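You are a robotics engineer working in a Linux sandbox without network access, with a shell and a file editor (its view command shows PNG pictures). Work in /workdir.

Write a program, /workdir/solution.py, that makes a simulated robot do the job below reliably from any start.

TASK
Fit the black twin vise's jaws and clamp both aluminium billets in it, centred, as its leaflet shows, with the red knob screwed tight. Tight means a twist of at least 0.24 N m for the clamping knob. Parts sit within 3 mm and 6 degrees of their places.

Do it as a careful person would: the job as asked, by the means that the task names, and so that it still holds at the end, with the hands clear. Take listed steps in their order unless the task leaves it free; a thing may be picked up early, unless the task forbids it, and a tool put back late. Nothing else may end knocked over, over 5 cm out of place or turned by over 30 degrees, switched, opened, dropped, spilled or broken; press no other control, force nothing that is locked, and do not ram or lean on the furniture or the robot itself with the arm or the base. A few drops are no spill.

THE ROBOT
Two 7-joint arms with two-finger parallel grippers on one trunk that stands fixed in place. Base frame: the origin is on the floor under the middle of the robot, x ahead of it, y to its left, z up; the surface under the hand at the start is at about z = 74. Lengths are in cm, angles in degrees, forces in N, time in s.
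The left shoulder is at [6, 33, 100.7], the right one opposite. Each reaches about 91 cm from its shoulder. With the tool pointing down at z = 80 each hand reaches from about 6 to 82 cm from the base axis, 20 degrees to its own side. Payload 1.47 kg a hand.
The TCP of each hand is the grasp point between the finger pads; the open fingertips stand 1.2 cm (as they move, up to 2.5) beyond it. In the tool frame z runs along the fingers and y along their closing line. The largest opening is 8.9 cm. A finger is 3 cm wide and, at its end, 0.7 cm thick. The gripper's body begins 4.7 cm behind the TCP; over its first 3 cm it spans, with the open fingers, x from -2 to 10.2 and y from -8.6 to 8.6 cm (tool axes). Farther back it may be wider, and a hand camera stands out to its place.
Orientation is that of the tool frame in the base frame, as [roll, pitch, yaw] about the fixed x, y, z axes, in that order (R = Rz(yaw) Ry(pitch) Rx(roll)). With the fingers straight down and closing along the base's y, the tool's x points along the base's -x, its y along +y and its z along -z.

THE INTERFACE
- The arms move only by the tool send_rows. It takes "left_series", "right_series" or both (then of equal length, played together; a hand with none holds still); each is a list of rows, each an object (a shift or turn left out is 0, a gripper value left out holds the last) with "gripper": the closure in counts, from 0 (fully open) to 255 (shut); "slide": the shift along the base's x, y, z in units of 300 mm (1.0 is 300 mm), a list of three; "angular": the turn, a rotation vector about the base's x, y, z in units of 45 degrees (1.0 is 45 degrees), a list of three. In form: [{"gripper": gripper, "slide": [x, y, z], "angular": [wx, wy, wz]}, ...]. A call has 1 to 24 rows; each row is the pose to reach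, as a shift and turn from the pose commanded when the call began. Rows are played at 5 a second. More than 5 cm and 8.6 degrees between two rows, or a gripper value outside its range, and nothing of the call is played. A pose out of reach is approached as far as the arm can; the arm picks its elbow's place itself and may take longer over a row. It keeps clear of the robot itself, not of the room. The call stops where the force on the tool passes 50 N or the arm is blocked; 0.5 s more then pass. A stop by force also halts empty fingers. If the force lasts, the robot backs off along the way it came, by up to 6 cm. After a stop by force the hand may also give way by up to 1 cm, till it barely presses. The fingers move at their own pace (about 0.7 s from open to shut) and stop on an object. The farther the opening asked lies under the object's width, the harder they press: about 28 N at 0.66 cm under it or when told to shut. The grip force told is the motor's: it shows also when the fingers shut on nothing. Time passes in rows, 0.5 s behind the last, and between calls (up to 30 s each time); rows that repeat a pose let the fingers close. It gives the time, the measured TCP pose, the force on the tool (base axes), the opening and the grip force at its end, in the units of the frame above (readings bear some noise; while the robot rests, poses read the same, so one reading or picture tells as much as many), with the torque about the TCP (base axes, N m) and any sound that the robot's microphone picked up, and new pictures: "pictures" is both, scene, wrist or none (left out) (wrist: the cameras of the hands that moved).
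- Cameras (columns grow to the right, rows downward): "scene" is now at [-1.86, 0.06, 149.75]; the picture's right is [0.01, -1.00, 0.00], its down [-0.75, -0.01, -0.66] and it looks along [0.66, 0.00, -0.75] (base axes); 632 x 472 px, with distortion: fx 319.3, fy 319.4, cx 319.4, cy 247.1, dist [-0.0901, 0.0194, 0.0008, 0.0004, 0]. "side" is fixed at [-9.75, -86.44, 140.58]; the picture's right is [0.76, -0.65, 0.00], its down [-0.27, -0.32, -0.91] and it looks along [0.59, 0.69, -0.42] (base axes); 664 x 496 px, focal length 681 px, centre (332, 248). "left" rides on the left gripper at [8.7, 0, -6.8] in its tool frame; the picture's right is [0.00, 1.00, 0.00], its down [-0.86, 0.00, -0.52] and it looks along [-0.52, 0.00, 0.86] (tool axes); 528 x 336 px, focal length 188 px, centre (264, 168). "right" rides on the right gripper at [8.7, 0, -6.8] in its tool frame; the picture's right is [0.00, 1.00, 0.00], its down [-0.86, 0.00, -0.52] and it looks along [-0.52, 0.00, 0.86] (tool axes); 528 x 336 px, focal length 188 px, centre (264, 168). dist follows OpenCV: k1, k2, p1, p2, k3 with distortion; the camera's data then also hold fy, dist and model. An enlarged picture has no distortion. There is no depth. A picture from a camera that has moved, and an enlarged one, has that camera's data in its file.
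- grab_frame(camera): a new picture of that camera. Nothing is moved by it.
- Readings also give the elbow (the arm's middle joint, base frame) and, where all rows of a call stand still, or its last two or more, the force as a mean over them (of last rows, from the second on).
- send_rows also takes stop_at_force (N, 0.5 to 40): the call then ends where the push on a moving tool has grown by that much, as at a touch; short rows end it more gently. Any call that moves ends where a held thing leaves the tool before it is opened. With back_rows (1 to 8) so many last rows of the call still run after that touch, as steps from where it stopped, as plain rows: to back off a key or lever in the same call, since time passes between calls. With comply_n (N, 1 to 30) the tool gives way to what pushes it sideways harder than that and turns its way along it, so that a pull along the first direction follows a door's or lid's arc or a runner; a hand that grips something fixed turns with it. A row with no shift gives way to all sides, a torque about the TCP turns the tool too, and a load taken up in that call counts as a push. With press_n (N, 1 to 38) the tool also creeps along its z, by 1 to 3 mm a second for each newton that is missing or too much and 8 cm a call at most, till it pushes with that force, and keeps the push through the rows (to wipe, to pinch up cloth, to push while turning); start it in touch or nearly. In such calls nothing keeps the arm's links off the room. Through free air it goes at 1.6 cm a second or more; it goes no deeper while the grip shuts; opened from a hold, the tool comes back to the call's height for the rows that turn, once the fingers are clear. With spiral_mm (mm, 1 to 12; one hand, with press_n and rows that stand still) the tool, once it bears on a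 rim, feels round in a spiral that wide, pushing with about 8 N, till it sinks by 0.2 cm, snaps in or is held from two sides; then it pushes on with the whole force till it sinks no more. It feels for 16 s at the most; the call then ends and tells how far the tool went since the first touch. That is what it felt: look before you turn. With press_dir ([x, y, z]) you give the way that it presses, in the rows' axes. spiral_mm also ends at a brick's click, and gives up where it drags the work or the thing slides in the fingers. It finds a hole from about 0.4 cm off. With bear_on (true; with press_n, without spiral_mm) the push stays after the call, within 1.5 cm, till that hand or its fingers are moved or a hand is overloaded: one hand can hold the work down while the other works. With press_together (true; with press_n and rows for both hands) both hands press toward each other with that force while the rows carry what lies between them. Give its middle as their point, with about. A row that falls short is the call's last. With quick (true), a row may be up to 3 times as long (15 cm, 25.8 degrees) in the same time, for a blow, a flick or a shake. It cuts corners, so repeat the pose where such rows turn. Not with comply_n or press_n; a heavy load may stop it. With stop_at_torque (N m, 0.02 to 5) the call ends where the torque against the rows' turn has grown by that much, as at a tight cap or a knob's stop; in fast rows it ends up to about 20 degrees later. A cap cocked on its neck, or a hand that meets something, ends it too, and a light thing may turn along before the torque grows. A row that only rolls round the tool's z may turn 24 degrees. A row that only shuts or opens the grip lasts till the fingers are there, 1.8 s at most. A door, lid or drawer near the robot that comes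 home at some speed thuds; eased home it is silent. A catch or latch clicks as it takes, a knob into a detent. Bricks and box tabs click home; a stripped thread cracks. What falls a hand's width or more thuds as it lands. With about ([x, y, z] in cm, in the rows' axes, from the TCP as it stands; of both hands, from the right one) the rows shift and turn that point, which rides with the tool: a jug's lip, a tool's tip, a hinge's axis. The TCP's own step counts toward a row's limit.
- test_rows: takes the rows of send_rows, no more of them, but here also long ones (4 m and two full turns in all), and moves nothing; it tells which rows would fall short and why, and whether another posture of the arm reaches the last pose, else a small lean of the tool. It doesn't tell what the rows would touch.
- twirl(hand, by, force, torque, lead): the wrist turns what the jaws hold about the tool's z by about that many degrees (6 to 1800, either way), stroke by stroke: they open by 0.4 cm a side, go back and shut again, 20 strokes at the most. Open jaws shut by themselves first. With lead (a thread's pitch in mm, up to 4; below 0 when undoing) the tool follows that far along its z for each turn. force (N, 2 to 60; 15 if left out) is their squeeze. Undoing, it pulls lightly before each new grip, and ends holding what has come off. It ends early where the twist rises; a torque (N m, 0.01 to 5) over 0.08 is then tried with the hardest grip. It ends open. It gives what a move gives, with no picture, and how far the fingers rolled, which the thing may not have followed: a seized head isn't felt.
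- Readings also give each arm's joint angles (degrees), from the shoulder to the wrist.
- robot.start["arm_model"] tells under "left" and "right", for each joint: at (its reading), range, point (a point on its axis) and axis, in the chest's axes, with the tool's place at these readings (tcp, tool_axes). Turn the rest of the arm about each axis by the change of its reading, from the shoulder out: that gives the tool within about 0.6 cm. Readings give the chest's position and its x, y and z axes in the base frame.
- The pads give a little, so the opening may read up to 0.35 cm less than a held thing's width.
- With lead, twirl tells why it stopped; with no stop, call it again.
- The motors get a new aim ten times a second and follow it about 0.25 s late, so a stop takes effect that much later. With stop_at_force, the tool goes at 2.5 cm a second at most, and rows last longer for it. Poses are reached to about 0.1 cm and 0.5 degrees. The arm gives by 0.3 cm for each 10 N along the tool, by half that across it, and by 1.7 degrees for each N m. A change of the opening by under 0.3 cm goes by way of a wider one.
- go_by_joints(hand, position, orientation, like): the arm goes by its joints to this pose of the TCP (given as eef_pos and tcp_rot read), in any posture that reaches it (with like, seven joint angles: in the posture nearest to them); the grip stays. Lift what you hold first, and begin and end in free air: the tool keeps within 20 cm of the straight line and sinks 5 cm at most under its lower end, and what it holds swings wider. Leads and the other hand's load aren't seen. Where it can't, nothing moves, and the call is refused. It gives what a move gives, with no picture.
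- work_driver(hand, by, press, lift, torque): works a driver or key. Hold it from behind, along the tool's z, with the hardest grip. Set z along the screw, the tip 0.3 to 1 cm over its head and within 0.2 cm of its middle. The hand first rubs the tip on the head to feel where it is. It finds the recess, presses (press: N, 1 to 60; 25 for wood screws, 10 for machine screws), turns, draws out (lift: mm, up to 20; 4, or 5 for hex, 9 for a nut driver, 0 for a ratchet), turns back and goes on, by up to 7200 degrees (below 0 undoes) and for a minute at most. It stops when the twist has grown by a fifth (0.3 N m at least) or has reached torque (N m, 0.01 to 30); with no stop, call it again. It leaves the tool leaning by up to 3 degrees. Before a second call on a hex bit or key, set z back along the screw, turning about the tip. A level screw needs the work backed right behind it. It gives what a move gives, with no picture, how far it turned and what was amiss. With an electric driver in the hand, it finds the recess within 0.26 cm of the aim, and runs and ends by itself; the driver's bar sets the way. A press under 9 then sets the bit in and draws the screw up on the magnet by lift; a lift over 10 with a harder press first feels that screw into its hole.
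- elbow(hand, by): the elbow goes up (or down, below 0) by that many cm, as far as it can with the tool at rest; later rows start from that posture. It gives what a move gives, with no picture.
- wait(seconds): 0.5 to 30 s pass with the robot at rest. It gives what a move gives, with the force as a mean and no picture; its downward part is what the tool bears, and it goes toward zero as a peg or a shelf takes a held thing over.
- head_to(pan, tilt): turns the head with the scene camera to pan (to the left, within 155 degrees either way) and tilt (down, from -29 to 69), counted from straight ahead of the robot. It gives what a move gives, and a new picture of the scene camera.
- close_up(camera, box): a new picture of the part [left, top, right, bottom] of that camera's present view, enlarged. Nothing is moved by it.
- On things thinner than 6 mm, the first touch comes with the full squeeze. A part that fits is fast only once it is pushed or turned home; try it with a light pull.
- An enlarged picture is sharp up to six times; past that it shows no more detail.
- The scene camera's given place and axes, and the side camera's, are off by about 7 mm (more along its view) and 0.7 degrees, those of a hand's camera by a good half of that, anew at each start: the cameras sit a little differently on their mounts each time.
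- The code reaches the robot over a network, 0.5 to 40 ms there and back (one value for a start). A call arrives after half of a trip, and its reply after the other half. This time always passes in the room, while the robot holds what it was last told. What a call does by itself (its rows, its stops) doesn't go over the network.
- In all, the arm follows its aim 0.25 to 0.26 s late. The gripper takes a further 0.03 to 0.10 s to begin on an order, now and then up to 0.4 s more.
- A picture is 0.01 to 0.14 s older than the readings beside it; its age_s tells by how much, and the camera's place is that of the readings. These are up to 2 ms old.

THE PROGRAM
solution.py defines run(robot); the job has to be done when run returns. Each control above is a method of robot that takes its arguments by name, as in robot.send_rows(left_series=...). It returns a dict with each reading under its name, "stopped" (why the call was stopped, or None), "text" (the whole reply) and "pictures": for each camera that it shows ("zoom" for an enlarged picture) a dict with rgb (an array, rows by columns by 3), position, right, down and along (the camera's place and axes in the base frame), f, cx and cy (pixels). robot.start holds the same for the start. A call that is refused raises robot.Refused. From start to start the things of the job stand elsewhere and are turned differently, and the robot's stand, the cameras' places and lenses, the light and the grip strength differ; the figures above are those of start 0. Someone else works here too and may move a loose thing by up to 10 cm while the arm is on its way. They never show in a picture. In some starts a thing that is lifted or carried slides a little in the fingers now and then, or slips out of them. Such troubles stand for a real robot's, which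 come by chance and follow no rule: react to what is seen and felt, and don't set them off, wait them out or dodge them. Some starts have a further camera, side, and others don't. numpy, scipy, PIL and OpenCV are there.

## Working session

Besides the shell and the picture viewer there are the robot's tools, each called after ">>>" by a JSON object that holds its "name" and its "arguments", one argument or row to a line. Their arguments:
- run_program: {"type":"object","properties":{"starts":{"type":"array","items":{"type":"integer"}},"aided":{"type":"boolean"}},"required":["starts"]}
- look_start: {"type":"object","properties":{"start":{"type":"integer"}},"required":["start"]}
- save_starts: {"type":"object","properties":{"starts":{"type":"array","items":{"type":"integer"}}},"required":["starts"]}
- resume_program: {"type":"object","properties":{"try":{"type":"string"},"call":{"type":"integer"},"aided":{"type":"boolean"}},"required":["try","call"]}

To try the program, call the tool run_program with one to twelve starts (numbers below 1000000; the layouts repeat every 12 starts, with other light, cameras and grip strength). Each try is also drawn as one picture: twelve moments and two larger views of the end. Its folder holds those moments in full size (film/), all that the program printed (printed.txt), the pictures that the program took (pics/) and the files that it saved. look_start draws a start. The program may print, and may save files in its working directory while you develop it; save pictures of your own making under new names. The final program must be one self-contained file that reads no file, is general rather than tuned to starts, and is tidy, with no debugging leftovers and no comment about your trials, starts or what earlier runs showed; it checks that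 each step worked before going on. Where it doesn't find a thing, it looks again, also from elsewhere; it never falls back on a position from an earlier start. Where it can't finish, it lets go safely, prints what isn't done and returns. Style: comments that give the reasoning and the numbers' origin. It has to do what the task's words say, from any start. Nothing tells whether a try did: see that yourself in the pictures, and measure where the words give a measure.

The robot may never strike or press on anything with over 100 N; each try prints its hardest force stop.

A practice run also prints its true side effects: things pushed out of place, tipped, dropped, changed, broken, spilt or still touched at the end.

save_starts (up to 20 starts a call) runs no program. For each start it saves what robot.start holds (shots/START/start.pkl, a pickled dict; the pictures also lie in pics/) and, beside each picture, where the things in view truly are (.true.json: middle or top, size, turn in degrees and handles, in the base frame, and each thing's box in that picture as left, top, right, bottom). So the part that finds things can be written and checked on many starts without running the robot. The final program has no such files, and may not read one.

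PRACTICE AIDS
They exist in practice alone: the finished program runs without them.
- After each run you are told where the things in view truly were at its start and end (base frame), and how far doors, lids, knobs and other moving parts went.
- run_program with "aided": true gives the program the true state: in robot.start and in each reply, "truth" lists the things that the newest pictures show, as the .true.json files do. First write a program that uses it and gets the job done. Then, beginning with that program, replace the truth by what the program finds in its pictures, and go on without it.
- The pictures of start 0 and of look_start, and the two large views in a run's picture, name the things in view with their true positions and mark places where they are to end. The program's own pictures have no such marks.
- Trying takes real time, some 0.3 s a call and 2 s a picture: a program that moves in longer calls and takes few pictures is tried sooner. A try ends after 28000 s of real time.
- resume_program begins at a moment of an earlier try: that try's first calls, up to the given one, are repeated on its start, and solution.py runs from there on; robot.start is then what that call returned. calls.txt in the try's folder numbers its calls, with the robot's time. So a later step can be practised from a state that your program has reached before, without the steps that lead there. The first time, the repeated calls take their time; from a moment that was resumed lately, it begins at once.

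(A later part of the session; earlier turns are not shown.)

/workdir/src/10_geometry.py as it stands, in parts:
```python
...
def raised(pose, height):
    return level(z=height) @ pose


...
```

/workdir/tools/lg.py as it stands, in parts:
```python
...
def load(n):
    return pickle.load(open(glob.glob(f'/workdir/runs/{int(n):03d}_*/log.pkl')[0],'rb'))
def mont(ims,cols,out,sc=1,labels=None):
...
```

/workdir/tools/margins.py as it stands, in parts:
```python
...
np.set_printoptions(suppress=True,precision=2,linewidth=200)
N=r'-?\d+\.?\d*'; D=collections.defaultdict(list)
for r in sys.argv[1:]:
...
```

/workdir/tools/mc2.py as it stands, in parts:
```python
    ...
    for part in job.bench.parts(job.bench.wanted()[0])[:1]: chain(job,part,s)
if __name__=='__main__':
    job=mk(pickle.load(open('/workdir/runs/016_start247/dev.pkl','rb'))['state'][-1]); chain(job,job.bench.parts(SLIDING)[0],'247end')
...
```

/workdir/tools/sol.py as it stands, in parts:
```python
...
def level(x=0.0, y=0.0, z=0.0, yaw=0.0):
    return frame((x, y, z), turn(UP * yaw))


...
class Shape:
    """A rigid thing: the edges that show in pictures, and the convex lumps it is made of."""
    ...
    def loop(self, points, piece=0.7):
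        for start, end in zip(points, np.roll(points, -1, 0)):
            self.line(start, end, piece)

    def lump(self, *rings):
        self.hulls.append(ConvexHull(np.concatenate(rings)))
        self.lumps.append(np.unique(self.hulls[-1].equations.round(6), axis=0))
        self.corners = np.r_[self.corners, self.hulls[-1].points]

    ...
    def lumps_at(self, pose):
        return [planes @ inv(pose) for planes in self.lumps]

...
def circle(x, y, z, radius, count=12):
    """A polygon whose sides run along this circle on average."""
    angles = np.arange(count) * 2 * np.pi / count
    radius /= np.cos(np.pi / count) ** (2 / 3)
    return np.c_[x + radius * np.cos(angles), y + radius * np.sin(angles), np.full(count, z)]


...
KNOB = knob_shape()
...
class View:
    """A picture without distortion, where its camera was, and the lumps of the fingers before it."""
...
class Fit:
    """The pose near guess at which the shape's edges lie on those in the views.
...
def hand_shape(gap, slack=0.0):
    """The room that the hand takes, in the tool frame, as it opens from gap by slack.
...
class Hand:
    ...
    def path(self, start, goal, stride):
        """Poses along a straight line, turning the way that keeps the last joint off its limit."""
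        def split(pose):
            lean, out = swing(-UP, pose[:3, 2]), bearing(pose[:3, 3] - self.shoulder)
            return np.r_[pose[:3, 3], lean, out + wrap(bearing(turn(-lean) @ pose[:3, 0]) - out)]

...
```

```bash
cd /workdir; for f in runs/01[5-9]_*/trace.txt; do echo -n "$(basename $(dirname $f)) "; awk '/plan clamping/{p=1} p&&/ (close|gripped|grasp|held|down) /{ $1="";$2=""; printf "%s |", substr($0,1,($3=="gripped")?15:($3=="grasp")?70:36)}' $f | sed 's/  */ /g'; echo; done | cut -c1-230 | grep down | tail -32; cat tools/ov.py
```

```text
015_start120  close 0.62 [28] [-0.1 0.04 0.01 0. | gripped 3.65 | grasp 0.64 [-0.07 0. -0. ] err [-0.09 -0.06 -0.12] tilt 0/0 | held 0.66 [0.02 0. 0.34] 3.65 err | down 0 True [ 0.03 -0.07 0.01 -0.0 |
015_start122  close 0.49 [23] [-0.2 0.03 0.01 -0 | gripped 3.65 | grasp 0.42 [-0.12 0. -0. ] err [-0.22 0.06 -0.17] tilt 0/0 | held 0.49 [ 0.01 -0.01 0.12] 3.65 | down 0 True [ 0.02 0.04 0.14 0.08 |
016_start240  close 0.63 [29] [-0.19 0.12 0.01 - | gripped 3.83 | grasp 0.49 [-0.09 0. -0. ] | held 0.58 [ 0.01 -0. 0.17] 3.83 | down 0 True [ 0.03 -0.07 0.01 0.19 |
016_start242  close 0.60 [28] [ 0.1 0.08 0.01 0. | gripped 3.52 | grasp 0.65 [-0.2 0. -0. ] | held 0.72 [0.01 0.02 0.5 ] 3.52 | down 0 True [ 0.04 -0.13 0. -0.2 - |
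016_start244  close 0.65 [30] [ 0.03 0.04 0.01 - | gripped 3.84 | grasp 0.63 [-0.01 -0. -0. ] | held 0.67 [ 0.02 -0.01 0.27] 3.84 | down 0 True [ 0. -0.05 0.02 -0.01 |
016_start245  close 0.60 [27] [ -0.36 0.22 0.01 | gripped 3.82 | grasp 0.54 [-0.1 0. -0. ] | held 0.58 [ 0.02 -0.03 -0.06] 3.82 | down 0 True [ 0.04 -0.12 0.06 0.31 |
016_start246  close 0.66 [29] [-0.06 0.09 0.01 - | gripped 3.73 | grasp 0.60 [-0.05 -0. -0. ] | held 0.63 [0.01 0.01 0.45] 3.73 | down 0 True [ 0.01 -0.09 0.03 -0.0 |
016_start249  close 0.54 [24] [-0.2 0.1 0.01 -0. | gripped 3.66 | grasp 0.48 [-0.08 0. -0. ] | held 0.55 [0.01 0.01 0.3 ] 3.66 | down 0 True [ 0.01 -0.05 0.05 -0.0 |
016_start250  close 0.55 [25] [-0.07 0.15 0.01 - | gripped 3.72 | grasp 0.55 [-0.1 0. -0. ] | held 0.58 [0.01 0. 0.34] 3.72 | down 0 True [ 0.01 -0.12 0.03 0.09 |
018_start247  close 0.64 [29] [-0.15 0.09 0.01 - | gripped 3.76 | grasp 0.58 [-0.11 0. -0. ] | held 0.63 [ 0.02 -0.01 0.23] 3.76 | down 0 True [ 0. -0.06 0.02 0.3 -0 |
018_start360  close 0.58 [25] [-0.32 0.02 0.01 0 | gripped 3.75 | grasp 0.65 [-0.02 -0. -0. ] | held 0.68 [0.02 0.01 0.33] 3.75 | down 0 True [-0.04 0.15 0.17 0.1 0 | STOP send_rows stopped in row 3 (r |
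018_start362  close 0.62 [29] [ -0.05 0.06 0.01 | gripped 3.64 | grasp 0.69 [-0.08 0. -0. ] | held 0.73 [ 0.02 -0.01 0.24] 3.64 | down 0 True [-0.03 -0.05 0.01 -0.0 |
018_start364  close 0.58 [26] [ -0.1 0.16 0.01 - | gripped 3.77 | grasp 0.54 [-0.01 -0. 0. ] | held 0.57 [0.01 0.02 0.44] 3.77 | down 0 True [ 0.02 -0.11 0.02 -0.2 |
018_start365  close 0.60 [28] [ 0.01 0.07 0.01 0 | gripped 3.79 | grasp 0.54 [-0.12 0. -0. ] | held 0.62 [0.01 0.02 0.54] 3.79 | down 0 True [-0.17 0.01 0.16 -0.3 | STOP send_rows stopped in row 3 (r |
018_start366  close 0.58 [27] [-0.16 0.12 0.01 - | gripped 3.76 | grasp 0.57 [-0.13 -0. -0. ] | held 0.54 [0.01 0. 0.06] 3.76 | down 0 True [-0. 0.04 0.09 -0.01 - |
018_start369  close 0.55 [25] [-0.28 0.04 0. 0.0 | gripped 3.70 | grasp 0.48 [-0.08 0. -0. ] | held 0.54 [ 0.01 -0.01 0.1 ] 3.64 | down 0 True [ 0. -0.07 0.02 0.05 0 |
019_start370  close 0.60 [28] [-0.42 0.22 0.01 - | gripped 3.75 | grasp 0.57 [-0.06 0. -0. ] | held 0.62 [0.02 0. 0.21] 3.73 | down 0 True [ 0. -0.09 0.02 -0.01 |
019_start480  close 0.56 [26] [-0.12 0.24 0.01 - | gripped 3.76 | grasp 0.55 [ 0.06 -0. -0. ] | held 0.61 [ 0.02 -0.01 0.26] 3.76 | down 0 False [-0.01 -0.07 -0.01 -0 |
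019_start482  close 0.53 [24] [ -0.06 0.08 0.01 | gripped 3.64 | grasp 0.56 [-0.05 0. -0. ] | held 0.65 [ 0.02 -0. 0.25] 3.64 | down 0 True [ 0.02 -0.05 0.02 0.07 |
019_start484  close 0.58 [27] [-0.23 0.13 0.01 - | gripped 3.75 | grasp 0.54 [-0.08 0. -0. ] | held 0.62 [ 0.01 -0. 0.2 ] 3.75 | down 0 True [ 0. -0.06 0.08 -0.11 |
019_start485  close 0.62 [29] [-0.17 0.08 0.01 - | gripped 3.53 | grasp 0.53 [-0.12 -0. -0. ] | held 0.61 [0.02 0. 0.32] 3.53 | down 0 True [ 0.02 0.17 0.14 0.07 |
019_start486  close 0.65 [30] [-0.06 0.1 0.01 -0 | gripped 3.75 | grasp 0.58 [-0.05 -0. -0. ] | held 0.66 [0.01 0.02 0.57] 3.75 | down 0 True [ 0.03 -0.05 0.05 0.08 |
019_start487  close 0.63 [29] [-0.16 0.18 0.01 - | gripped 3.76 | grasp 0.57 [-0.01 -0. -0. ] | held 0.64 [ 0.02 -0.01 0.1 ] 3.76 | down 0 True [-0.02 -0.1 -0.01 0.1 |
019_start489  close 0.55 [24] [-0.17 0. 0.01 0.0 | gripped 3.80 | grasp 0.61 [-0.03 -0. -0. ] | held 0.58 [ 0.01 -0.01 -0.01] 3.80 | down 0 True [-0.12 0.09 0.15 0.1 0 |
import sys; from lg import *
d=pickle.load(open(f'/workdir/runs/{int(sys.argv[1]):03d}_start{sys.argv[2]}/dev.pkl','rb'))
I=[int(a) for a in sys.argv[3:]] or range(len(d['over']))
n=len(I); cols=2 if n<=4 else 3 if n<=9 else 4 if n<=16 else 6
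mont([d['over'][i] for i in I],cols,'a.png',min(1,3/cols))
```

```bash
cd /workdir; cat src/00_doc.py src/10_geometry.py src/30_vision.py
```

```text
"""Fits the twin vise and clamps both billets in it.

The leaflet's order: the two fixed jaws onto their pins, the two sliding jaws beside the stud, a billet
between each pair of jaws, the wedge over the stud, and the knob, screwed tight.

Everything is measured by laying the edges of known shapes onto pictures. First the vise is found, and the
cameras are calibrated on it. Then, part by part: the head looks where the loose parts lie, a hand and a
grasp are chosen that are clear at both ends of the way, the part is measured from close by and again in
the fingers, it is let down by feel, and a last look checks that it sits. After a setback (a part moved,
slipped or jammed) the hands are freed and the table is looked over afresh.
"""
from collections import Counter
from contextlib import suppress
from copy import copy
from itertools import product

import cv2
import numpy as np
from numpy.linalg import inv, norm
from scipy import ndimage
from scipy.optimize import least_squares
from scipy.spatial import ConvexHull, cKDTree
from scipy.spatial.transform import Rotation


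class Setback(Exception):
    """A step did not work; it may after another look."""


class GiveUp(Exception):
    """The job cannot go on."""


# ---------------------------------------------------------------------------
# Poses: 4 x 4 matrices, in cm; angles in degrees
# ---------------------------------------------------------------------------

UP = np.array([0.0, 0.0, 1.0])


def turn(vector):
    return cv2.Rodrigues(np.radians(np.asarray(vector, float)))[0]


def frame(place=(0, 0, 0), axes=np.eye(3)):
    pose = np.eye(4)
    pose[:3, :3], pose[:3, 3] = axes, place
    return pose


def level(x=0.0, y=0.0, z=0.0, yaw=0.0):
    return frame((x, y, z), turn(UP * yaw))


def about(point, vector):
    return frame(point, turn(vector)) @ frame(-point)


def swing(start, end):
    """The shortest turn that takes one unit vector onto another."""
    axis = np.cross(start, end) + (0, 1e-9, 0)
    return axis / norm(axis) * np.degrees(np.arctan2(norm(axis), start @ end))


def raised(pose, height):
    return level(z=height) @ pose


def apply(pose, points):
    return np.asarray(points) @ pose[:3, :3].T + pose[:3, 3]


def nudged(pose, step, axes=np.eye(3)):
    """The pose shifted by step[:3] and turned in place by step[3:], both in these axes."""
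    return frame(pose[:3, 3] + axes @ step[:3], turn(axes @ step[3:]) @ pose[:3, :3])


def offset(start, end):
    """The step that nudges start onto end."""
    spin = Rotation.from_matrix(end[:3, :3] @ start[:3, :3].T).as_rotvec(degrees=True)
    return np.r_[end[:3, 3] - start[:3, 3], spin]


def bearing(vector):
    return np.degrees(np.arctan2(vector[1], vector[0]))


def slant(vector):
    """The angle of a unit vector from straight up."""
    return np.degrees(np.arccos(np.clip(vector[2], -1, 1)))


def wrap(angle):
    return (angle + 180) % 360 - 180


def span(reach, step):
    count = round(reach / step)
    return np.arange(-count, count + 1) * step


def grid(*ticks):
    return np.stack(np.meshgrid(*ticks, indexing="ij"), -1).astype(float)
# ---------------------------------------------------------------------------
# Measuring: a shape's edges are laid onto the edges in pictures
# ---------------------------------------------------------------------------

class View:
    """A picture without distortion, where its camera was, and the lumps of the fingers before it."""

    def __init__(self, rgb, focal, centre, pose, fingers=()):
        self.rgb, self.focal, self.pose, self.fingers = rgb, focal, pose, fingers
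        self.centre = np.array(centre) - 0.5  # counted from the first pixel's middle
        self.size = np.array(rgb.shape[1::-1])
        self.smooth = cv2.blur(rgb, (3, 3))
        # Square roots give the black parts' edges about the weight of the bright ones'.
        self.tones = cv2.GaussianBlur(np.sqrt((rgb + np.float32(10)) * 400), (0, 0), 0.8)

    def pixels(self, points):
        local = apply(inv(self.pose), points)
        return local[..., :2] / np.maximum(local[..., 2:], 0.01) * self.focal + self.centre

    def shows(self, pixels):
        return ((pixels > 3) & (pixels < self.size - 4)).all(-1)

    def scale(self, pose):
        """Pixels per cm at this pose."""
        return self.focal / max((inv(self.pose) @ pose)[2, 3], 5.0)

    def box(self, points, margin):
        """The corners of the part of the picture that holds the points, at least 40 pixels across."""
        pixels = self.pixels(points)
        low = np.clip(pixels.min(0) - margin, 0, self.size - 40).astype(int)
        return low, np.clip(pixels.max(0) + margin, low + 40, self.size).astype(int)

    def cut(self, points, margin):
        low, high = self.box(points, margin)
        return View(self.rgb[low[1]:high[1], low[0]:high[0]], self.focal, self.centre + 0.5 - low,
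                    self.pose, self.fingers)


def sample(image, pixels):
    table = pixels.reshape(len(pixels), -1, 2).astype(np.float32)
    values = cv2.remap(image, table, None, cv2.INTER_LINEAR, borderMode=cv2.BORDER_REPLICATE)
    return values.reshape(pixels.shape[:-1] + image.shape[2:])


def hidden(points, eye, lumps):
    """Which of the points have one of the lumps between them and the eye."""
    covered = np.zeros(len(points), bool)
    for planes in lumps:
        height = points @ planes[:, :3].T + planes[:, 3] + 0.03  # a lump's own edges stay outside it
        climb = (eye - points) @ planes[:, :3].T
        climb[np.abs(climb) < 1e-9] = 1e-9
        cut = -height / climb
        enter = np.where(climb < 0, cut, 0).max(1, initial=0)
        leave = np.where(climb > 0, cut, 1).min(1, initial=1)
        covered |= enter < leave
    return covered


def edges_in_sight(view, shape, pose, cover):
    """The edge pieces that the view shows: their middles (shape's frame), runs and normals (pixels)."""
    edges = apply(pose, shape.edges)
    ends = view.pixels(edges)
    runs = ends[:, 1] - ends[:, 0]
    seen = view.shows(ends.mean(1)) & (norm(runs, axis=1) > 1)
    seen &= ~hidden(edges.mean(1), view.pose[:3, 3], [*shape.lumps_at(pose), *cover, *view.fingers])
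    runs = runs[seen]
    return shape.edges[seen].mean(1), runs, runs[:, ::-1] * [1, -1] / norm(runs, axis=1, keepdims=True)


def edge_field(view, blur):
    """The direction of the picture's edges, spread over blur pixels."""
    tones = cv2.GaussianBlur(view.tones, (0, 0), max(blur, 0.5))
    across, down = (cv2.Sobel(tones, cv2.CV_32F, *way, scale=max(blur, 1) / 8) for way in ((1, 0), (0, 1)))
    # The gradient's doubled angle ignores which side is the brighter; its length levels off at 1.
    xx, yy, xy = (across ** 2).sum(2), (down ** 2).sum(2), (across * down).sum(2)
    return np.dstack([xx - yy, 2 * xy]) / (xx + yy + 25)[..., None]


def agreement(view, field, shape, pose, shifts, cover=()):
    """For each shift of the pose and each edge piece in sight: how well the field agrees, 0 to 1."""
    points, _, normals = edges_in_sight(view, shape, pose, cover)
    if not len(points):
        return np.zeros((len(shifts), 0))
    wanted = np.c_[normals[:, 0] ** 2 - normals[:, 1] ** 2, 2 * normals.prod(1)]
    return np.maximum((sample(field, view.pixels(apply(pose, points) + shifts[:, None])) * wanted).sum(2), 0)


def search(views, shape, poses, shifts, blur, cover=()):
    """Of all these poses, each moved by all these shifts, the one whose edges agree best within blur cm."""
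    corners = np.concatenate([apply(pose, shape.corners) for pose in poses])
    scores = np.zeros((len(poses), len(shifts)))
    for view in views:
        scale = view.scale(poses[0])
        view = view.cut(corners, 10 + 1.5 * scale * np.abs(shifts).max())
        field = edge_field(view, blur * scale)
        scores += [agreement(view, field, shape, pose, shifts, cover).sum(1) for pose in poses]
    pose, shift = np.unravel_index(scores.argmax(), scores.shape)
    return frame(shifts[shift]) @ poses[pose] if scores.any() else poses[0]


def match(view, shape, pose, cover, reach):
    """For each edge piece in sight, the likeliest picture edge within reach (pixels) across it."""
    points, runs, normals = edges_in_sight(view, shape, pose, cover)
    middles = view.pixels(apply(pose, points))
    if not len(points):
        return points, middles, normals, np.zeros(0)
    steps = span(reach + 1, 0.5)
    taps = (middles[:, None, None] + normals[:, None, None] * steps[:, None, None]
            + runs[:, None, None] * np.linspace(-0.4, 0.4, 7)[:, None])
    profile = sample(view.tones, taps).mean(2)
    slope = norm(profile[:, 2:] - profile[:, :-2], axis=2)
    before, at, after, steps = slope[:, :-2], slope[:, 1:-1], slope[:, 2:], steps[2:-2]
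    merit = ((at > before) & (at >= after)) * np.sqrt(at) * np.exp(-0.85 * (steps / reach) ** 2)
    pick = np.arange(len(points)), merit.argmax(1)
    before, at, after = before[pick], at[pick], after[pick]
    shift = steps[pick[1]] + 0.25 * np.clip((before - after) / (before - 2 * at + after - 1e-6), -1, 1)
    strength = (merit[pick] > 0) * at ** 2 / (at ** 2 + 4 ** 2)  # grain gives slopes of 1 to 2
    return points, middles + normals * shift[:, None], normals, strength


class Fit:
    """The pose near guess at which the shape's edges lie on those in the views.

    play is how far the guess may be off (three shifts and three turns, in these axes), reach how far
    edges are sought at first (cm), cover the lumps of other things that may hide it. Afterwards share
    tells what part of the edges in sight was found, and support how many pieces that is.
    """

    def __init__(self, views, shape, guess, play, reach, cover=(), axes=np.eye(3)):
        step, prior = np.zeros(6), np.diag(np.array(play, float) ** -2)
        for shrink in (1, 0.7, 0.5, 0.35, 0.25, 0.1, 0):
            reaches = [max(max(reach * shrink, 0.07) * view.scale(guess), 2.5) for view in views]
            matches = [match(view, shape, nudged(guess, step, axes), cover, within)
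                       for view, within in zip(views, reaches)]

            def misses(trial):
                pose = nudged(guess, trial, axes)
                return np.concatenate([((view.pixels(apply(pose, points)) - aims) * normals).sum(1)
                                       for view, (points, aims, normals, _) in zip(views, matches)])

            strength = np.concatenate([found[3] for found in matches])
            width = np.repeat(reaches, [len(found[3]) for found in matches]) / 2
            miss = misses(step)
            slopes = np.array([misses(step + 1e-3 * way) - miss for way in np.eye(6)]).T / 1e-3
            change = np.zeros(6)
            for _ in range(6):  # reweighted, so that wrong matches drop out
                weight = strength / (1 + ((miss + slopes @ change) / width) ** 2) ** 2
                firmness = slopes.T @ (slopes * (weight / width ** 2)[:, None]) + prior
                change = -np.linalg.solve(firmness, slopes.T @ (weight / width ** 2 * miss) + prior @ step)
            step = step + change
        self.shape, self.pose, self.spread = shape, nudged(guess, step, axes), inv(firmness)
        self.support = (strength / (1 + ((miss + slopes @ change) / width) ** 4)).sum()
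        self.share = self.support / max(len(strength), 15)
```

```bash
cd /workdir/tools; cat lg.py; python3 - <<'E'
from lg import *
ims=[]
for r,s in ((19,485),(19,486)):
    d=pickle.load(open(f'/workdir/runs/{r:03d}_start{s}/dev.pkl','rb'))
    for k,o in zip(d['keep'],d['over']):
        if k['shape']=='clamping knob' and (' grasp' in k['tag'] or 'close' in k['tag']):
            ims.append(o); ims.append(cv2.resize(k['rgb'],(528,336)))
mont(ims,2,'a.png',1.3)
E
```

```text
import pickle,numpy as np,cv2,glob
from PIL import Image
def load(n):
    return pickle.load(open(glob.glob(f'/workdir/runs/{int(n):03d}_*/log.pkl')[0],'rb'))
def mont(ims,cols,out,sc=1,labels=None):
    ims=[cv2.resize(np.ascontiguousarray(i),None,fx=sc,fy=sc,interpolation=cv2.INTER_AREA if sc<1 else cv2.INTER_CUBIC) for i in ims]
    ims=[np.dstack([i]*3) if i.ndim==2 else i for i in ims]
    w=max(i.shape[1] for i in ims);h=max(i.shape[0] for i in ims)
    M=np.zeros((h*((len(ims)+cols-1)//cols),w*cols,3),np.uint8)
    for k,i in enumerate(ims):
        i=i.copy()
        if labels is not None: cv2.putText(i,str(labels[k]),(3,14),0,0.45,(0,255,255),1)
        M[(k//cols)*h:(k//cols)*h+i.shape[0],(k%cols)*w:(k%cols)*w+i.shape[1]]=i
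    Image.fromarray(M).save('/workdir/v/'+out)
def gam(i,g=0.6): return (255*(i/255.)**g).astype(np.uint8)
def load2(n,s): return pickle.load(open(f'/workdir/runs/{int(n):03d}_start{s}/log.pkl','rb'))
```

View /workdir/tools/a.png

```text
The path /workdir/tools/a.png does not exist. Please provide a valid path.
```

View /workdir/v/a.png

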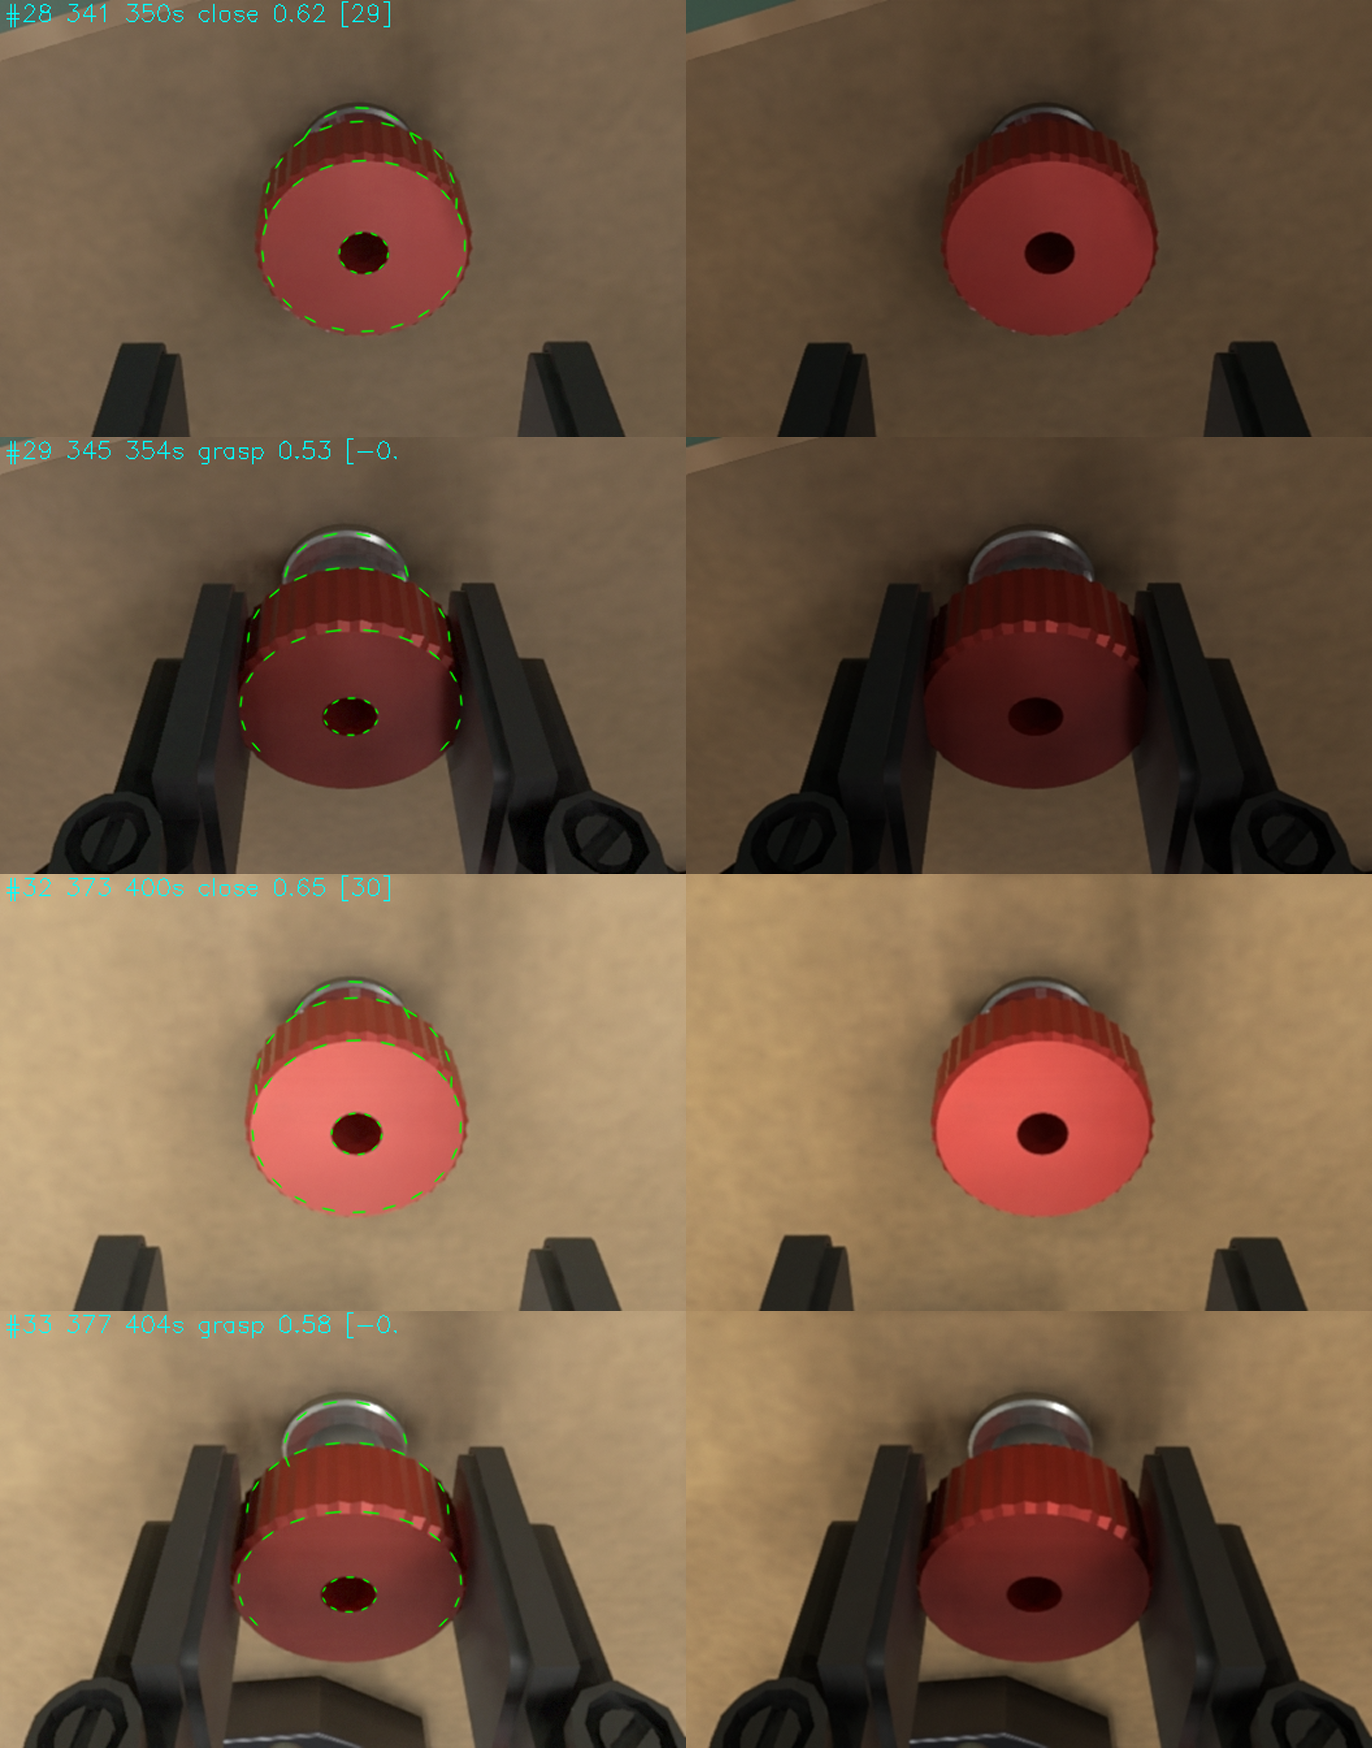

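```bash
cd /workdir/tools; python3 - <<'E'
import json,glob
f=glob.glob('/workdir/shots/0/pics/*scene*.true.json')[0]
d=json.load(open(f))
T=d if isinstance(d,list) else d.get('things',d)
for t in T:
    if 'knob' in t['name']: print(t)
E
cat > kn.py <<'E'
from lg import *
from sol import *
import re,sol
np.set_printoptions(suppress=True,precision=3,linewidth=200)
import os
if not os.path.exists('kn.pkl'):
    D=[]
    for f in sorted(glob.glob('/workdir/runs/01[689]_*/dev.pkl')):
        L=open(f.replace('dev.pkl','trace.txt')).read().split('plan clamping')
        if len(L)!=2: continue
        dn=[l for l in L[1].splitlines() if ' down ' in l or ' spiral ' in l]
        if not dn: continue
        m=np.array([float(x) for x in re.findall(r'-?\d+\.?\d*',dn[-1].split('[')[1])])
        K=[k for k in pickle.load(open(f,'rb'))['keep'] if k['shape']=='clamping knob']
        D.append((f.split('/')[3],m,K))
    pickle.dump(D,open('kn.pkl','wb'))
D=pickle.load(open('kn.pkl','rb'))
def knob(circles,head=1.75):
    shape = Shape("clamping knob")
    for z, radius, count in circles:
        shape.loop(circle(0, 0, z, radius, count))
    for low, high, radius in ((2.15, 3.7, head), (0.3, 2.2, 0.8), (0, 0.3, 1.24)):
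        shape.lump(circle(0, 0, low, radius, 20), circle(0, 0, high, radius, 20))
    return shape
def ev(sh,verbose=False):
    R=[]
    for n,m,K in D:
        if m[2]>.07: continue
        g=[k for k in K if ' grasp' in k['tag']][0]; c=[k for k in K if ' close' in k['tag']][0]
        out=[]
        true=g['pose']@level(x=-m[0],y=-m[1])
        for k in (g,c):
            v=View(k['rgb'],k['f'],k['c'],k['cam'],hand_shape(3.7).lumps_at(g['tool'])[:-2] if k is g else [])
            f=Fit([v],sh,k['args'][0],k['args'][1],k['args'][2],axes=k['args'][3])
            out+=[f.share,(f.pose-true)[:3,3]@g['tool'][:3,0]]
        R.append(out)
    R=np.array(R)
    return R.mean(0),R.std(0)
if __name__=='__main__':
    print(ev(KNOB))
    for top,rt in ((3.7,1.7),(3.7,1.75),(3.7,1.78)):
        for zb,rb in ((2.15,1.8),(2.2,1.87),(2.3,1.9)):
            print(top,rt,zb,rb,*ev(knob(((top,.43,10),(top,rt,20),(zb,rb,20),(.3,1.25,12)))))
E
python3 kn.py
```

```text
{'name': 'clamping knob', 'centre': [62.7, -30.6, 75.8], 'size': [3.5, 3.5, 3.7], 'yaw': -90.0, 'tilt': 0, 'foot_top_z': [74.0, 77.7], 'box': [410, 241, 423, 255]}
(array([ 0.569, -0.084,  0.598, -0.02 ]), array([0.058, 0.029, 0.039, 0.053]))
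3.7 1.7 2.15 1.8 [ 0.421 -0.077  0.425 -0.018] [0.045 0.031 0.021 0.052]
3.7 1.7 2.2 1.87 [ 0.395 -0.092  0.445 -0.031] [0.044 0.036 0.018 0.056]
3.7 1.7 2.3 1.9 [ 0.45  -0.077  0.467 -0.035] [0.06  0.031 0.02  0.054]
3.7 1.75 2.15 1.8 [ 0.48  -0.074  0.505 -0.009] [0.038 0.032 0.033 0.051]
3.7 1.75 2.2 1.87 [ 0.484 -0.107  0.516 -0.028] [0.039 0.037 0.033 0.055]
3.7 1.75 2.3 1.9 [ 0.507 -0.078  0.537 -0.033] [0.044 0.033 0.037 0.054]
3.7 1.78 2.15 1.8 [ 0.644 -0.076  0.759 -0.01 ] [0.061 0.03  0.064 0.051]
3.7 1.78 2.2 1.87 [ 0.606 -0.087  0.778 -0.02 ] [0.054 0.035 0.065 0.054]
3.7 1.78 2.3 1.9 [ 0.666 -0.077  0.794 -0.024] [0.074 0.029 0.063 0.053]
```

```bash
cd /workdir/tools; grep -h " vise " ../runs/01[689]_*/trace.txt | cut -d' ' -f4- | cut -c1-45 | python3 -c "
import sys,re,numpy as np
np.set_printoptions(suppress=True,precision=3)
a=np.array([[float(x) for x in re.findall(r'-?\d+\.?\d*',l)][:6] for l in sys.stdin]); print(a.mean(0),a.std(0))"; cat ../src/45_calibration.py; python3 margins.py 016 018 019 | grep -E "down|spiral|grasp|placed"; grep -c spiral ../runs/019_*/trace.txt | cut -d: -f2 | xargs; grep -c " down " ../runs/019_*/trace.txt | cut -d: -f2 | xargs
```

```text
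[ 0.004  0.005 -0.062  0.     0.     0.05 ] [0.012 0.013 0.056 0.    0.    0.188]
# ---------------------------------------------------------------------------
# Calibration: the cameras sit a little off their given places
# ---------------------------------------------------------------------------

class Calibration:
    """The vise's pose and each camera's true seat, from sightings of the vise from several sides.

    A hand camera's carrier is the tool as it reads; the head camera's is its given pose.
    """

    MOUNT_PLAY = np.repeat([0.5, 0.5], 3)       # cm and degrees, from the task's figures
    CARRIER_PLAY = np.repeat([0.02, 0.06], 3)   # what the tool's readings miss of its pose
    EDGE_PLAY = np.array([0.01, 0.01, 0.03, 0.4, 0.4, 0.08])  # bevels and glints shift the edges

    def __init__(self, mounts):
        self.given, self.mounts = dict(mounts), dict(mounts)
        self.sightings, self.vise = [], None

    def add(self, camera, view, fit):
        lever = np.eye(6)
        carrier = view.pose @ inv(self.mounts[camera])
        lever[:3, 3:] = np.cross(np.eye(3), fit.pose[:3, 3] - carrier[:3, 3]).T * np.pi / 180
        spread = fit.spread + np.diag(self.EDGE_PLAY ** 2) + lever @ np.diag(self.CARRIER_PLAY ** 2) @ lever.T
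        self.sightings.append((camera, carrier, inv(view.pose) @ fit.pose, inv(np.linalg.cholesky(spread))))

        def unpack(numbers):
            steps = numbers[4:].reshape(-1, 6)
            return level(*numbers[:4]), {name: nudged(self.given[name], step)
                                         for name, step in zip(self.given, steps)}

        def misses(numbers):
            vise, mounts = unpack(numbers)
            return np.concatenate([weight @ offset(vise, base @ mounts[name] @ seen)
                                   for name, base, seen, weight in self.sightings]
                                  + list(numbers[4:].reshape(-1, 6) / self.MOUNT_PLAY))

        start = np.r_[fit.pose[:3, 3], bearing(fit.pose[:, 0]), np.zeros(6 * len(self.given))]
        answer = least_squares(misses, start, loss="soft_l1", f_scale=2)
        self.vise, self.mounts = unpack(answer.x)
        self.misses = np.abs(answer.fun[:6 * len(self.sightings)]).reshape(-1, 6).max(1)
down billet 80 [-0.3  -0.43 -0.45 -0.06] [0.3  0.18 0.1  0.97]
down fixed 72 [ 0.   -0.11 -0.16 -0.05] [0.   0.14 0.1  1.43]
down knob 34 [ 0.   -0.17 -0.14 -0.02] [0.   0.04 0.17 0.17]
down sliding 71 [ 0.   -0.18 -0.11 -0.04] [0.   0.13 0.07 0.46]
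down wedge 35 [ 0.   -0.13 -0.08 -0.34] [0.   0.09 0.11 3.81]
grasp billet 74 [ 0.34 -0.13 -0.   -0.04] [ 0.84  0.04 -0.    0.01]
grasp fixed 77 [ 0.03 -0.16 -0.   -0.01] [ 0.7   0.09 -0.    0.02]
grasp knob 50 [ 0.33 -0.2   0.   -0.02] [0.71 0.15 0.   0.04]
grasp sliding 78 [ 0.39 -0.18  0.   -0.  ] [0.71 0.06 0.   0.01]
grasp wedge 43 [ 0.45 -0.1  -0.   -0.04] [ 0.8   0.08 -0.    0.04]
placed1 billet 71 [ 0.81 -0.15 -0.42 -0.13 -0.72 -3.02 -0.49] [0.95 0.28 0.14 0.06 0.97 0.86 2.34]
placed1 fixed 72 [ 0.58 -0.15 -0.1  -0.24 -1.04 -2.16 -0.9 ] [0.85 0.15 0.12 0.05 0.96 3.27 1.36]
placed1 knob 33 [ 0.58 -0.15 -0.19  0.12 -0.33 -2.01  0.  ] [0.82 0.11 0.03 0.36 2.37 0.85 0.  ]
placed1 sliding 72 [ 0.6  -0.18 -0.09 -0.13 -0.68 -2.04 -0.77] [0.94 0.16 0.09 0.13 0.9  3.62 1.08]
placed1 wedge 35 [ 0.73 -0.37 -0.11 -0.5  -0.46 -1.2  -0.21] [0.96 0.07 0.15 0.06 1.81 3.59 1.32]
placed4 billet 8 [ 0.66 -0.11 -0.42 -0.   -0.18 -0.2  -0.37] [0.81 0.04 0.13 0.12 0.21 0.41 1.5 ]
placed4 fixed 10 [ 0.56 -0.1  -0.02  0.01 -0.52 -0.73 -0.51] [0.72 0.04 0.04 0.1  0.21 2.36 0.41]
placed4 knob 1 [ 0.6  -0.02  0.03 -0.    0.32  0.24 -0.  ] [ 0.6  -0.02  0.03 -0.    0.32  0.24 -0.  ]
placed4 sliding 9 [ 0.58 -0.09 -0.03 -0.03 -0.73 -2.22 -0.41] [0.75 0.22 0.06 0.13 0.24 0.95 0.33]
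placed4 wedge 1 [ 0.65 -0.03 -0.01 -0.17  0.05  0.5   0.33] [ 0.65 -0.03 -0.01 -0.17  0.05  0.5   0.33]
spiral fixed 33 [-0.13 -0.14 -0.17] [0.21 0.11 0.07]
spiral knob 3 [-0.02 -0.13 -0.07] [ 0.05 -0.08  0.  ]
spiral sliding 24 [-0.29 -0.07 -0.3 ] [0.19 0.18 0.11]
spiral wedge 3 [ 0.08  0.01 -0.34] [ 0.16  0.12 -0.29]
2 0 0 2 2 4 1 2 2 1 3 2
8 8 8 9 8 8 8 8 8 16 8 9
```

```bash
cd /workdir/tools; cat > bias.py <<'E'
from lg import *
from sol import *
import re,sys,collections
np.set_printoptions(suppress=True,precision=3,linewidth=200)
R=collections.defaultdict(list)
for r in sys.argv[1:]:
  for f in sorted(glob.glob(f'/workdir/runs/{r}_*/dev.pkl')):
    d=pickle.load(open(f,'rb')); L=open(f.replace('dev.pkl','trace.txt')).read().splitlines(); vz=d['state'][0]['vise'][2,3]-80
    for k in d['keep']:
        if ' grasp' not in k['tag']: continue
        i=L.index(k['tag']); seg=[]
        for l in L[i+1:]:
            if ' plan ' in l or 'SETBACK' in l or ' placed' in l: break
            seg.append(l)
        dn=[l for l in seg if ' down ' in l or ' spiral ' in l]
        if not dn or ' placed' not in l: continue
        m=np.array([float(x) for x in re.findall(r'-?\d+\.?\d*',dn[-1].split('[')[1])])
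        held=inv(k['tool'])@k['pose']; tx=inv(held)[:3,0]*[1,1,0]; tx/=norm(tx)
        if abs(m[2])<.35: R[k['shape']].append([m[:3]@tx,m[:3]@inv(held)[:3,1],m[2],vz])
for s,a in R.items():
    a=np.array(a); print(s,len(a),np.median(a,0),a.std(0),np.corrcoef(a[:,0],a[:,3])[0,1].round(2))
E
python3 bias.py 016 018 019
```

```text
fixed jaw 72 [-0.07   0.    -0.005 -0.071] [0.055 0.034 0.043 0.056] 0.25
sliding jaw 71 [-0.04   0.01   0.    -0.072] [0.079 0.046 0.059 0.056] -0.01
aluminium billet 70 [ 0.01  -0.01   0.01  -0.072] [0.048 0.078 0.031 0.055] -0.11
brass wedge 35 [-0.04  -0.02  -0.31  -0.072] [0.042 0.052 0.1   0.055] -0.34
clamping knob 33 [-0.07   0.01   0.02  -0.073] [0.049 0.03  0.044 0.052] -0.09
```

```bash
cd /workdir/tools; cat > kn2.py <<'E'
from kn import *
D[:]=D[::2]
for n,m,K in D:
    for k in K:
        k['args']=(raised(k['args'][0],.06),)+k['args'][1:]
def sc(p):
    r=ev(knob(((3.7,p[0],10),(3.7,p[1],20),(p[2],p[3],20),(p[4],p[5],12))))[0]; return r[0]+r[2],r
p=np.array([.43,1.79,2.25,1.9,.3,1.25]); best,r=sc(p); print(p,r)
for st in (.04,.02):
  for rep in range(2):
    for i in range(6):
        for s in (st,-st):
            q=p.copy(); q[i]+=s; v,r=sc(q)
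            if v>best+.002: p,best=q,v; print(p,r)
E
python3 kn2.py; cat ../src/40_finding.py
```

```text
[0.43 1.79 2.25 1.9  0.3  1.25] [ 0.693 -0.005  0.796 -0.005]
[0.43 1.79 2.29 1.9  0.3  1.25] [ 0.758 -0.009  0.835 -0.008]
[0.43 1.79 2.29 1.86 0.3  1.25] [0.812 0.    0.864 0.003]
# ---------------------------------------------------------------------------
# Finding things in the head's view
# ---------------------------------------------------------------------------

TABLE_Z = 74.0                         # as the task gives it, until the vise has been measured
WORK_X, WORK_Y = (40, 100), (-52, 52)  # the part of the table that the hands and their cameras get over
FARTHEST = 94                          # no part is sought beyond this x: even a leaning hand ends there

# What a part's upper faces look like beside the vise's bed, which takes out the light and the camera's
# cast: logarithms of brightness, of green over red and of blue over red.
LOOKS = {FIXED: (0.25, -0.08, -0.19), SLIDING: (0.9, -0.02, -0.09), BILLET: (1.25, -0.02, -0.12),
         WEDGE: (0.7, -0.24, -1.07), KNOB: (0.35, -1.09, -1.28)}

ON_TABLE = (1, 1, 0.03, 0.2, 0.2, 15)  # how a standing part's pose may differ from a guess


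def work_area(z, step):
    return grid(np.arange(*WORK_X, step), np.arange(*WORK_Y, step), [z])[:, :, 0]


def log_colours(rgb):
    logs = np.log(rgb + np.float32(4))
    return np.stack([logs.mean(-1), logs[..., 1] - logs[..., 0], logs[..., 2] - logs[..., 0]], -1)


def colours(view, points):
    return log_colours(sample(view.smooth, view.pixels(points)))


def bed_colour(view, vise):
    return np.median(colours(view, apply(vise, block(span(10, 0.5), span(3.5, 0.5), [0]))), 0)


def likeness(shades, shape, shine=0.3):
    """0 to 1. Brightness has the widest margin: metal changes with the angle that it is seen at."""
    margin = np.array([shine, 0.08, 0.12]) + 0.12 * np.abs(LOOKS[shape]) * [0, 1, 1]
    return np.exp(-0.5 * (((shades - LOOKS[shape]) / margin) ** 2).sum(-1))


def patches(image, cells, size, count):
    """Level poses at which a patch of this size stands out in the image laid over the cells."""
    step = cells[1, 0, 0] - cells[0, 0, 0]
    around = grid(*[span(max(size) / 2 + 2.5, step)] * 2, [0])[:, :, 0]
    yaws, answers = np.arange(0, 180, 10), []
    for yaw in yaws:
        beyond = (np.abs((around @ turn(UP * yaw))[..., :2]) - np.array(size) / 2).max(-1)
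        inner, rim = beyond < 0, (beyond > 0) & (beyond < 1.2)
        answers.append(cv2.filter2D(image.astype(np.float32), -1, inner / inner.sum() - 0.8 * rim / rim.sum()))
    best, way = np.max(answers, 0), np.argmax(answers, 0)
    peaks = np.argwhere((best == ndimage.maximum_filter(best, round(3 / step))) & (best > 0.15))
    peaks = sorted(map(tuple, peaks), key=lambda cell: -best[cell])
    return [level(*cells[cell], yaws[way[cell]]) for cell in peaks[:count]]


def find_vise(view):
    """The vise is the large thing that is much darker than the table; None if no such thing fits."""
    cells = work_area(TABLE_Z + BED_HEIGHT, 0.5)
    light, seen = colours(view, cells)[..., 0], view.shows(view.pixels(cells))
    fits = []
    for guess in patches(seen & (light < np.median(light[seen]) - 0.5), cells, (23, 13), 3):
        pose = search([view], VISE, [guess @ level(yaw=yaw) for yaw in span(15, 3)],
                      block(span(6, 0.25), span(6, 0.25), [0]), 0.12)
        fits.append(Fit([view], VISE, pose, (2, 2, 1, 0.7, 0.7, 5), 0.4))
    return max((fit for fit in fits if fit.share > 0.6), key=lambda fit: fit.support, default=None)


def top_of(shape):
    """The half sizes of a part's top, and its height."""
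    height = shape.corners[:, 2].max()
    return shape.corners[shape.corners[:, 2] > height - 0.01].max(0)


def stand_fit(view, shape, guess, doubt, bed, cover):
    """Fits a part that stands within doubt (cm) of the guess, a jaw either way round."""
    fits = []
    for flip in (0, 180) if shape in (FIXED, SLIDING) and slant(guess[:, 2]) < 5 else (0,):
        poses = [about(guess[:3, 3], UP * (flip + yaw)) @ guess for yaw in span(12, 4)]
        pose = search([view], shape, poses, block(span(doubt, 0.1), span(doubt, 0.1), [0]), 0.06, cover)
        fits.append(Fit([view], shape, pose, ON_TABLE, 0.2, cover))

    def evidence(fit):
        # A far ledge and a near foot can line up alike; both jaws' ledges are of the sliding jaw's steel.
        ledge = apply(fit.pose, block([shape.corners[:, 0].max() - 0.15], span(3, 0.3), [1.4]))
        return fit.support * (1 + 0.3 * likeness(colours(view, ledge) - bed, SLIDING, 1.0).mean())

    best = max(fits, key=evidence)
    best.others = [round(evidence(fit)) for fit in fits]  # DEV
    return best


def find_parts(view, shape, bed, table, cover):
    """What may be such a part standing on the table, each with its merit from 0 to 1."""
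    x, y, height = top_of(shape)
    cells = work_area(table + height, 0.25)
    sought = view.shows(view.pixels(cells)) & (cells[..., 0] < FARTHEST)
    alike = likeness(colours(view, cells) - bed, shape) * sought
    top = block(span(0.6, 0.2) * x, span(0.8, 0.1) * y, [height])
    found = []
    for guess in patches(alike, cells, (2 * x, 2 * y), 10):
        fit = stand_fit(view, shape, raised(guess, -height), 1.0, bed, cover)
        spots = apply(fit.pose, top)
        spots = spots[~hidden(spots, view.pose[:3, 3], cover)]
        if len(spots) > len(top) / 4:
            fit.merit = fit.share * likeness(colours(view, spots) - bed, shape).mean()
            found.append(fit)
    return found
```

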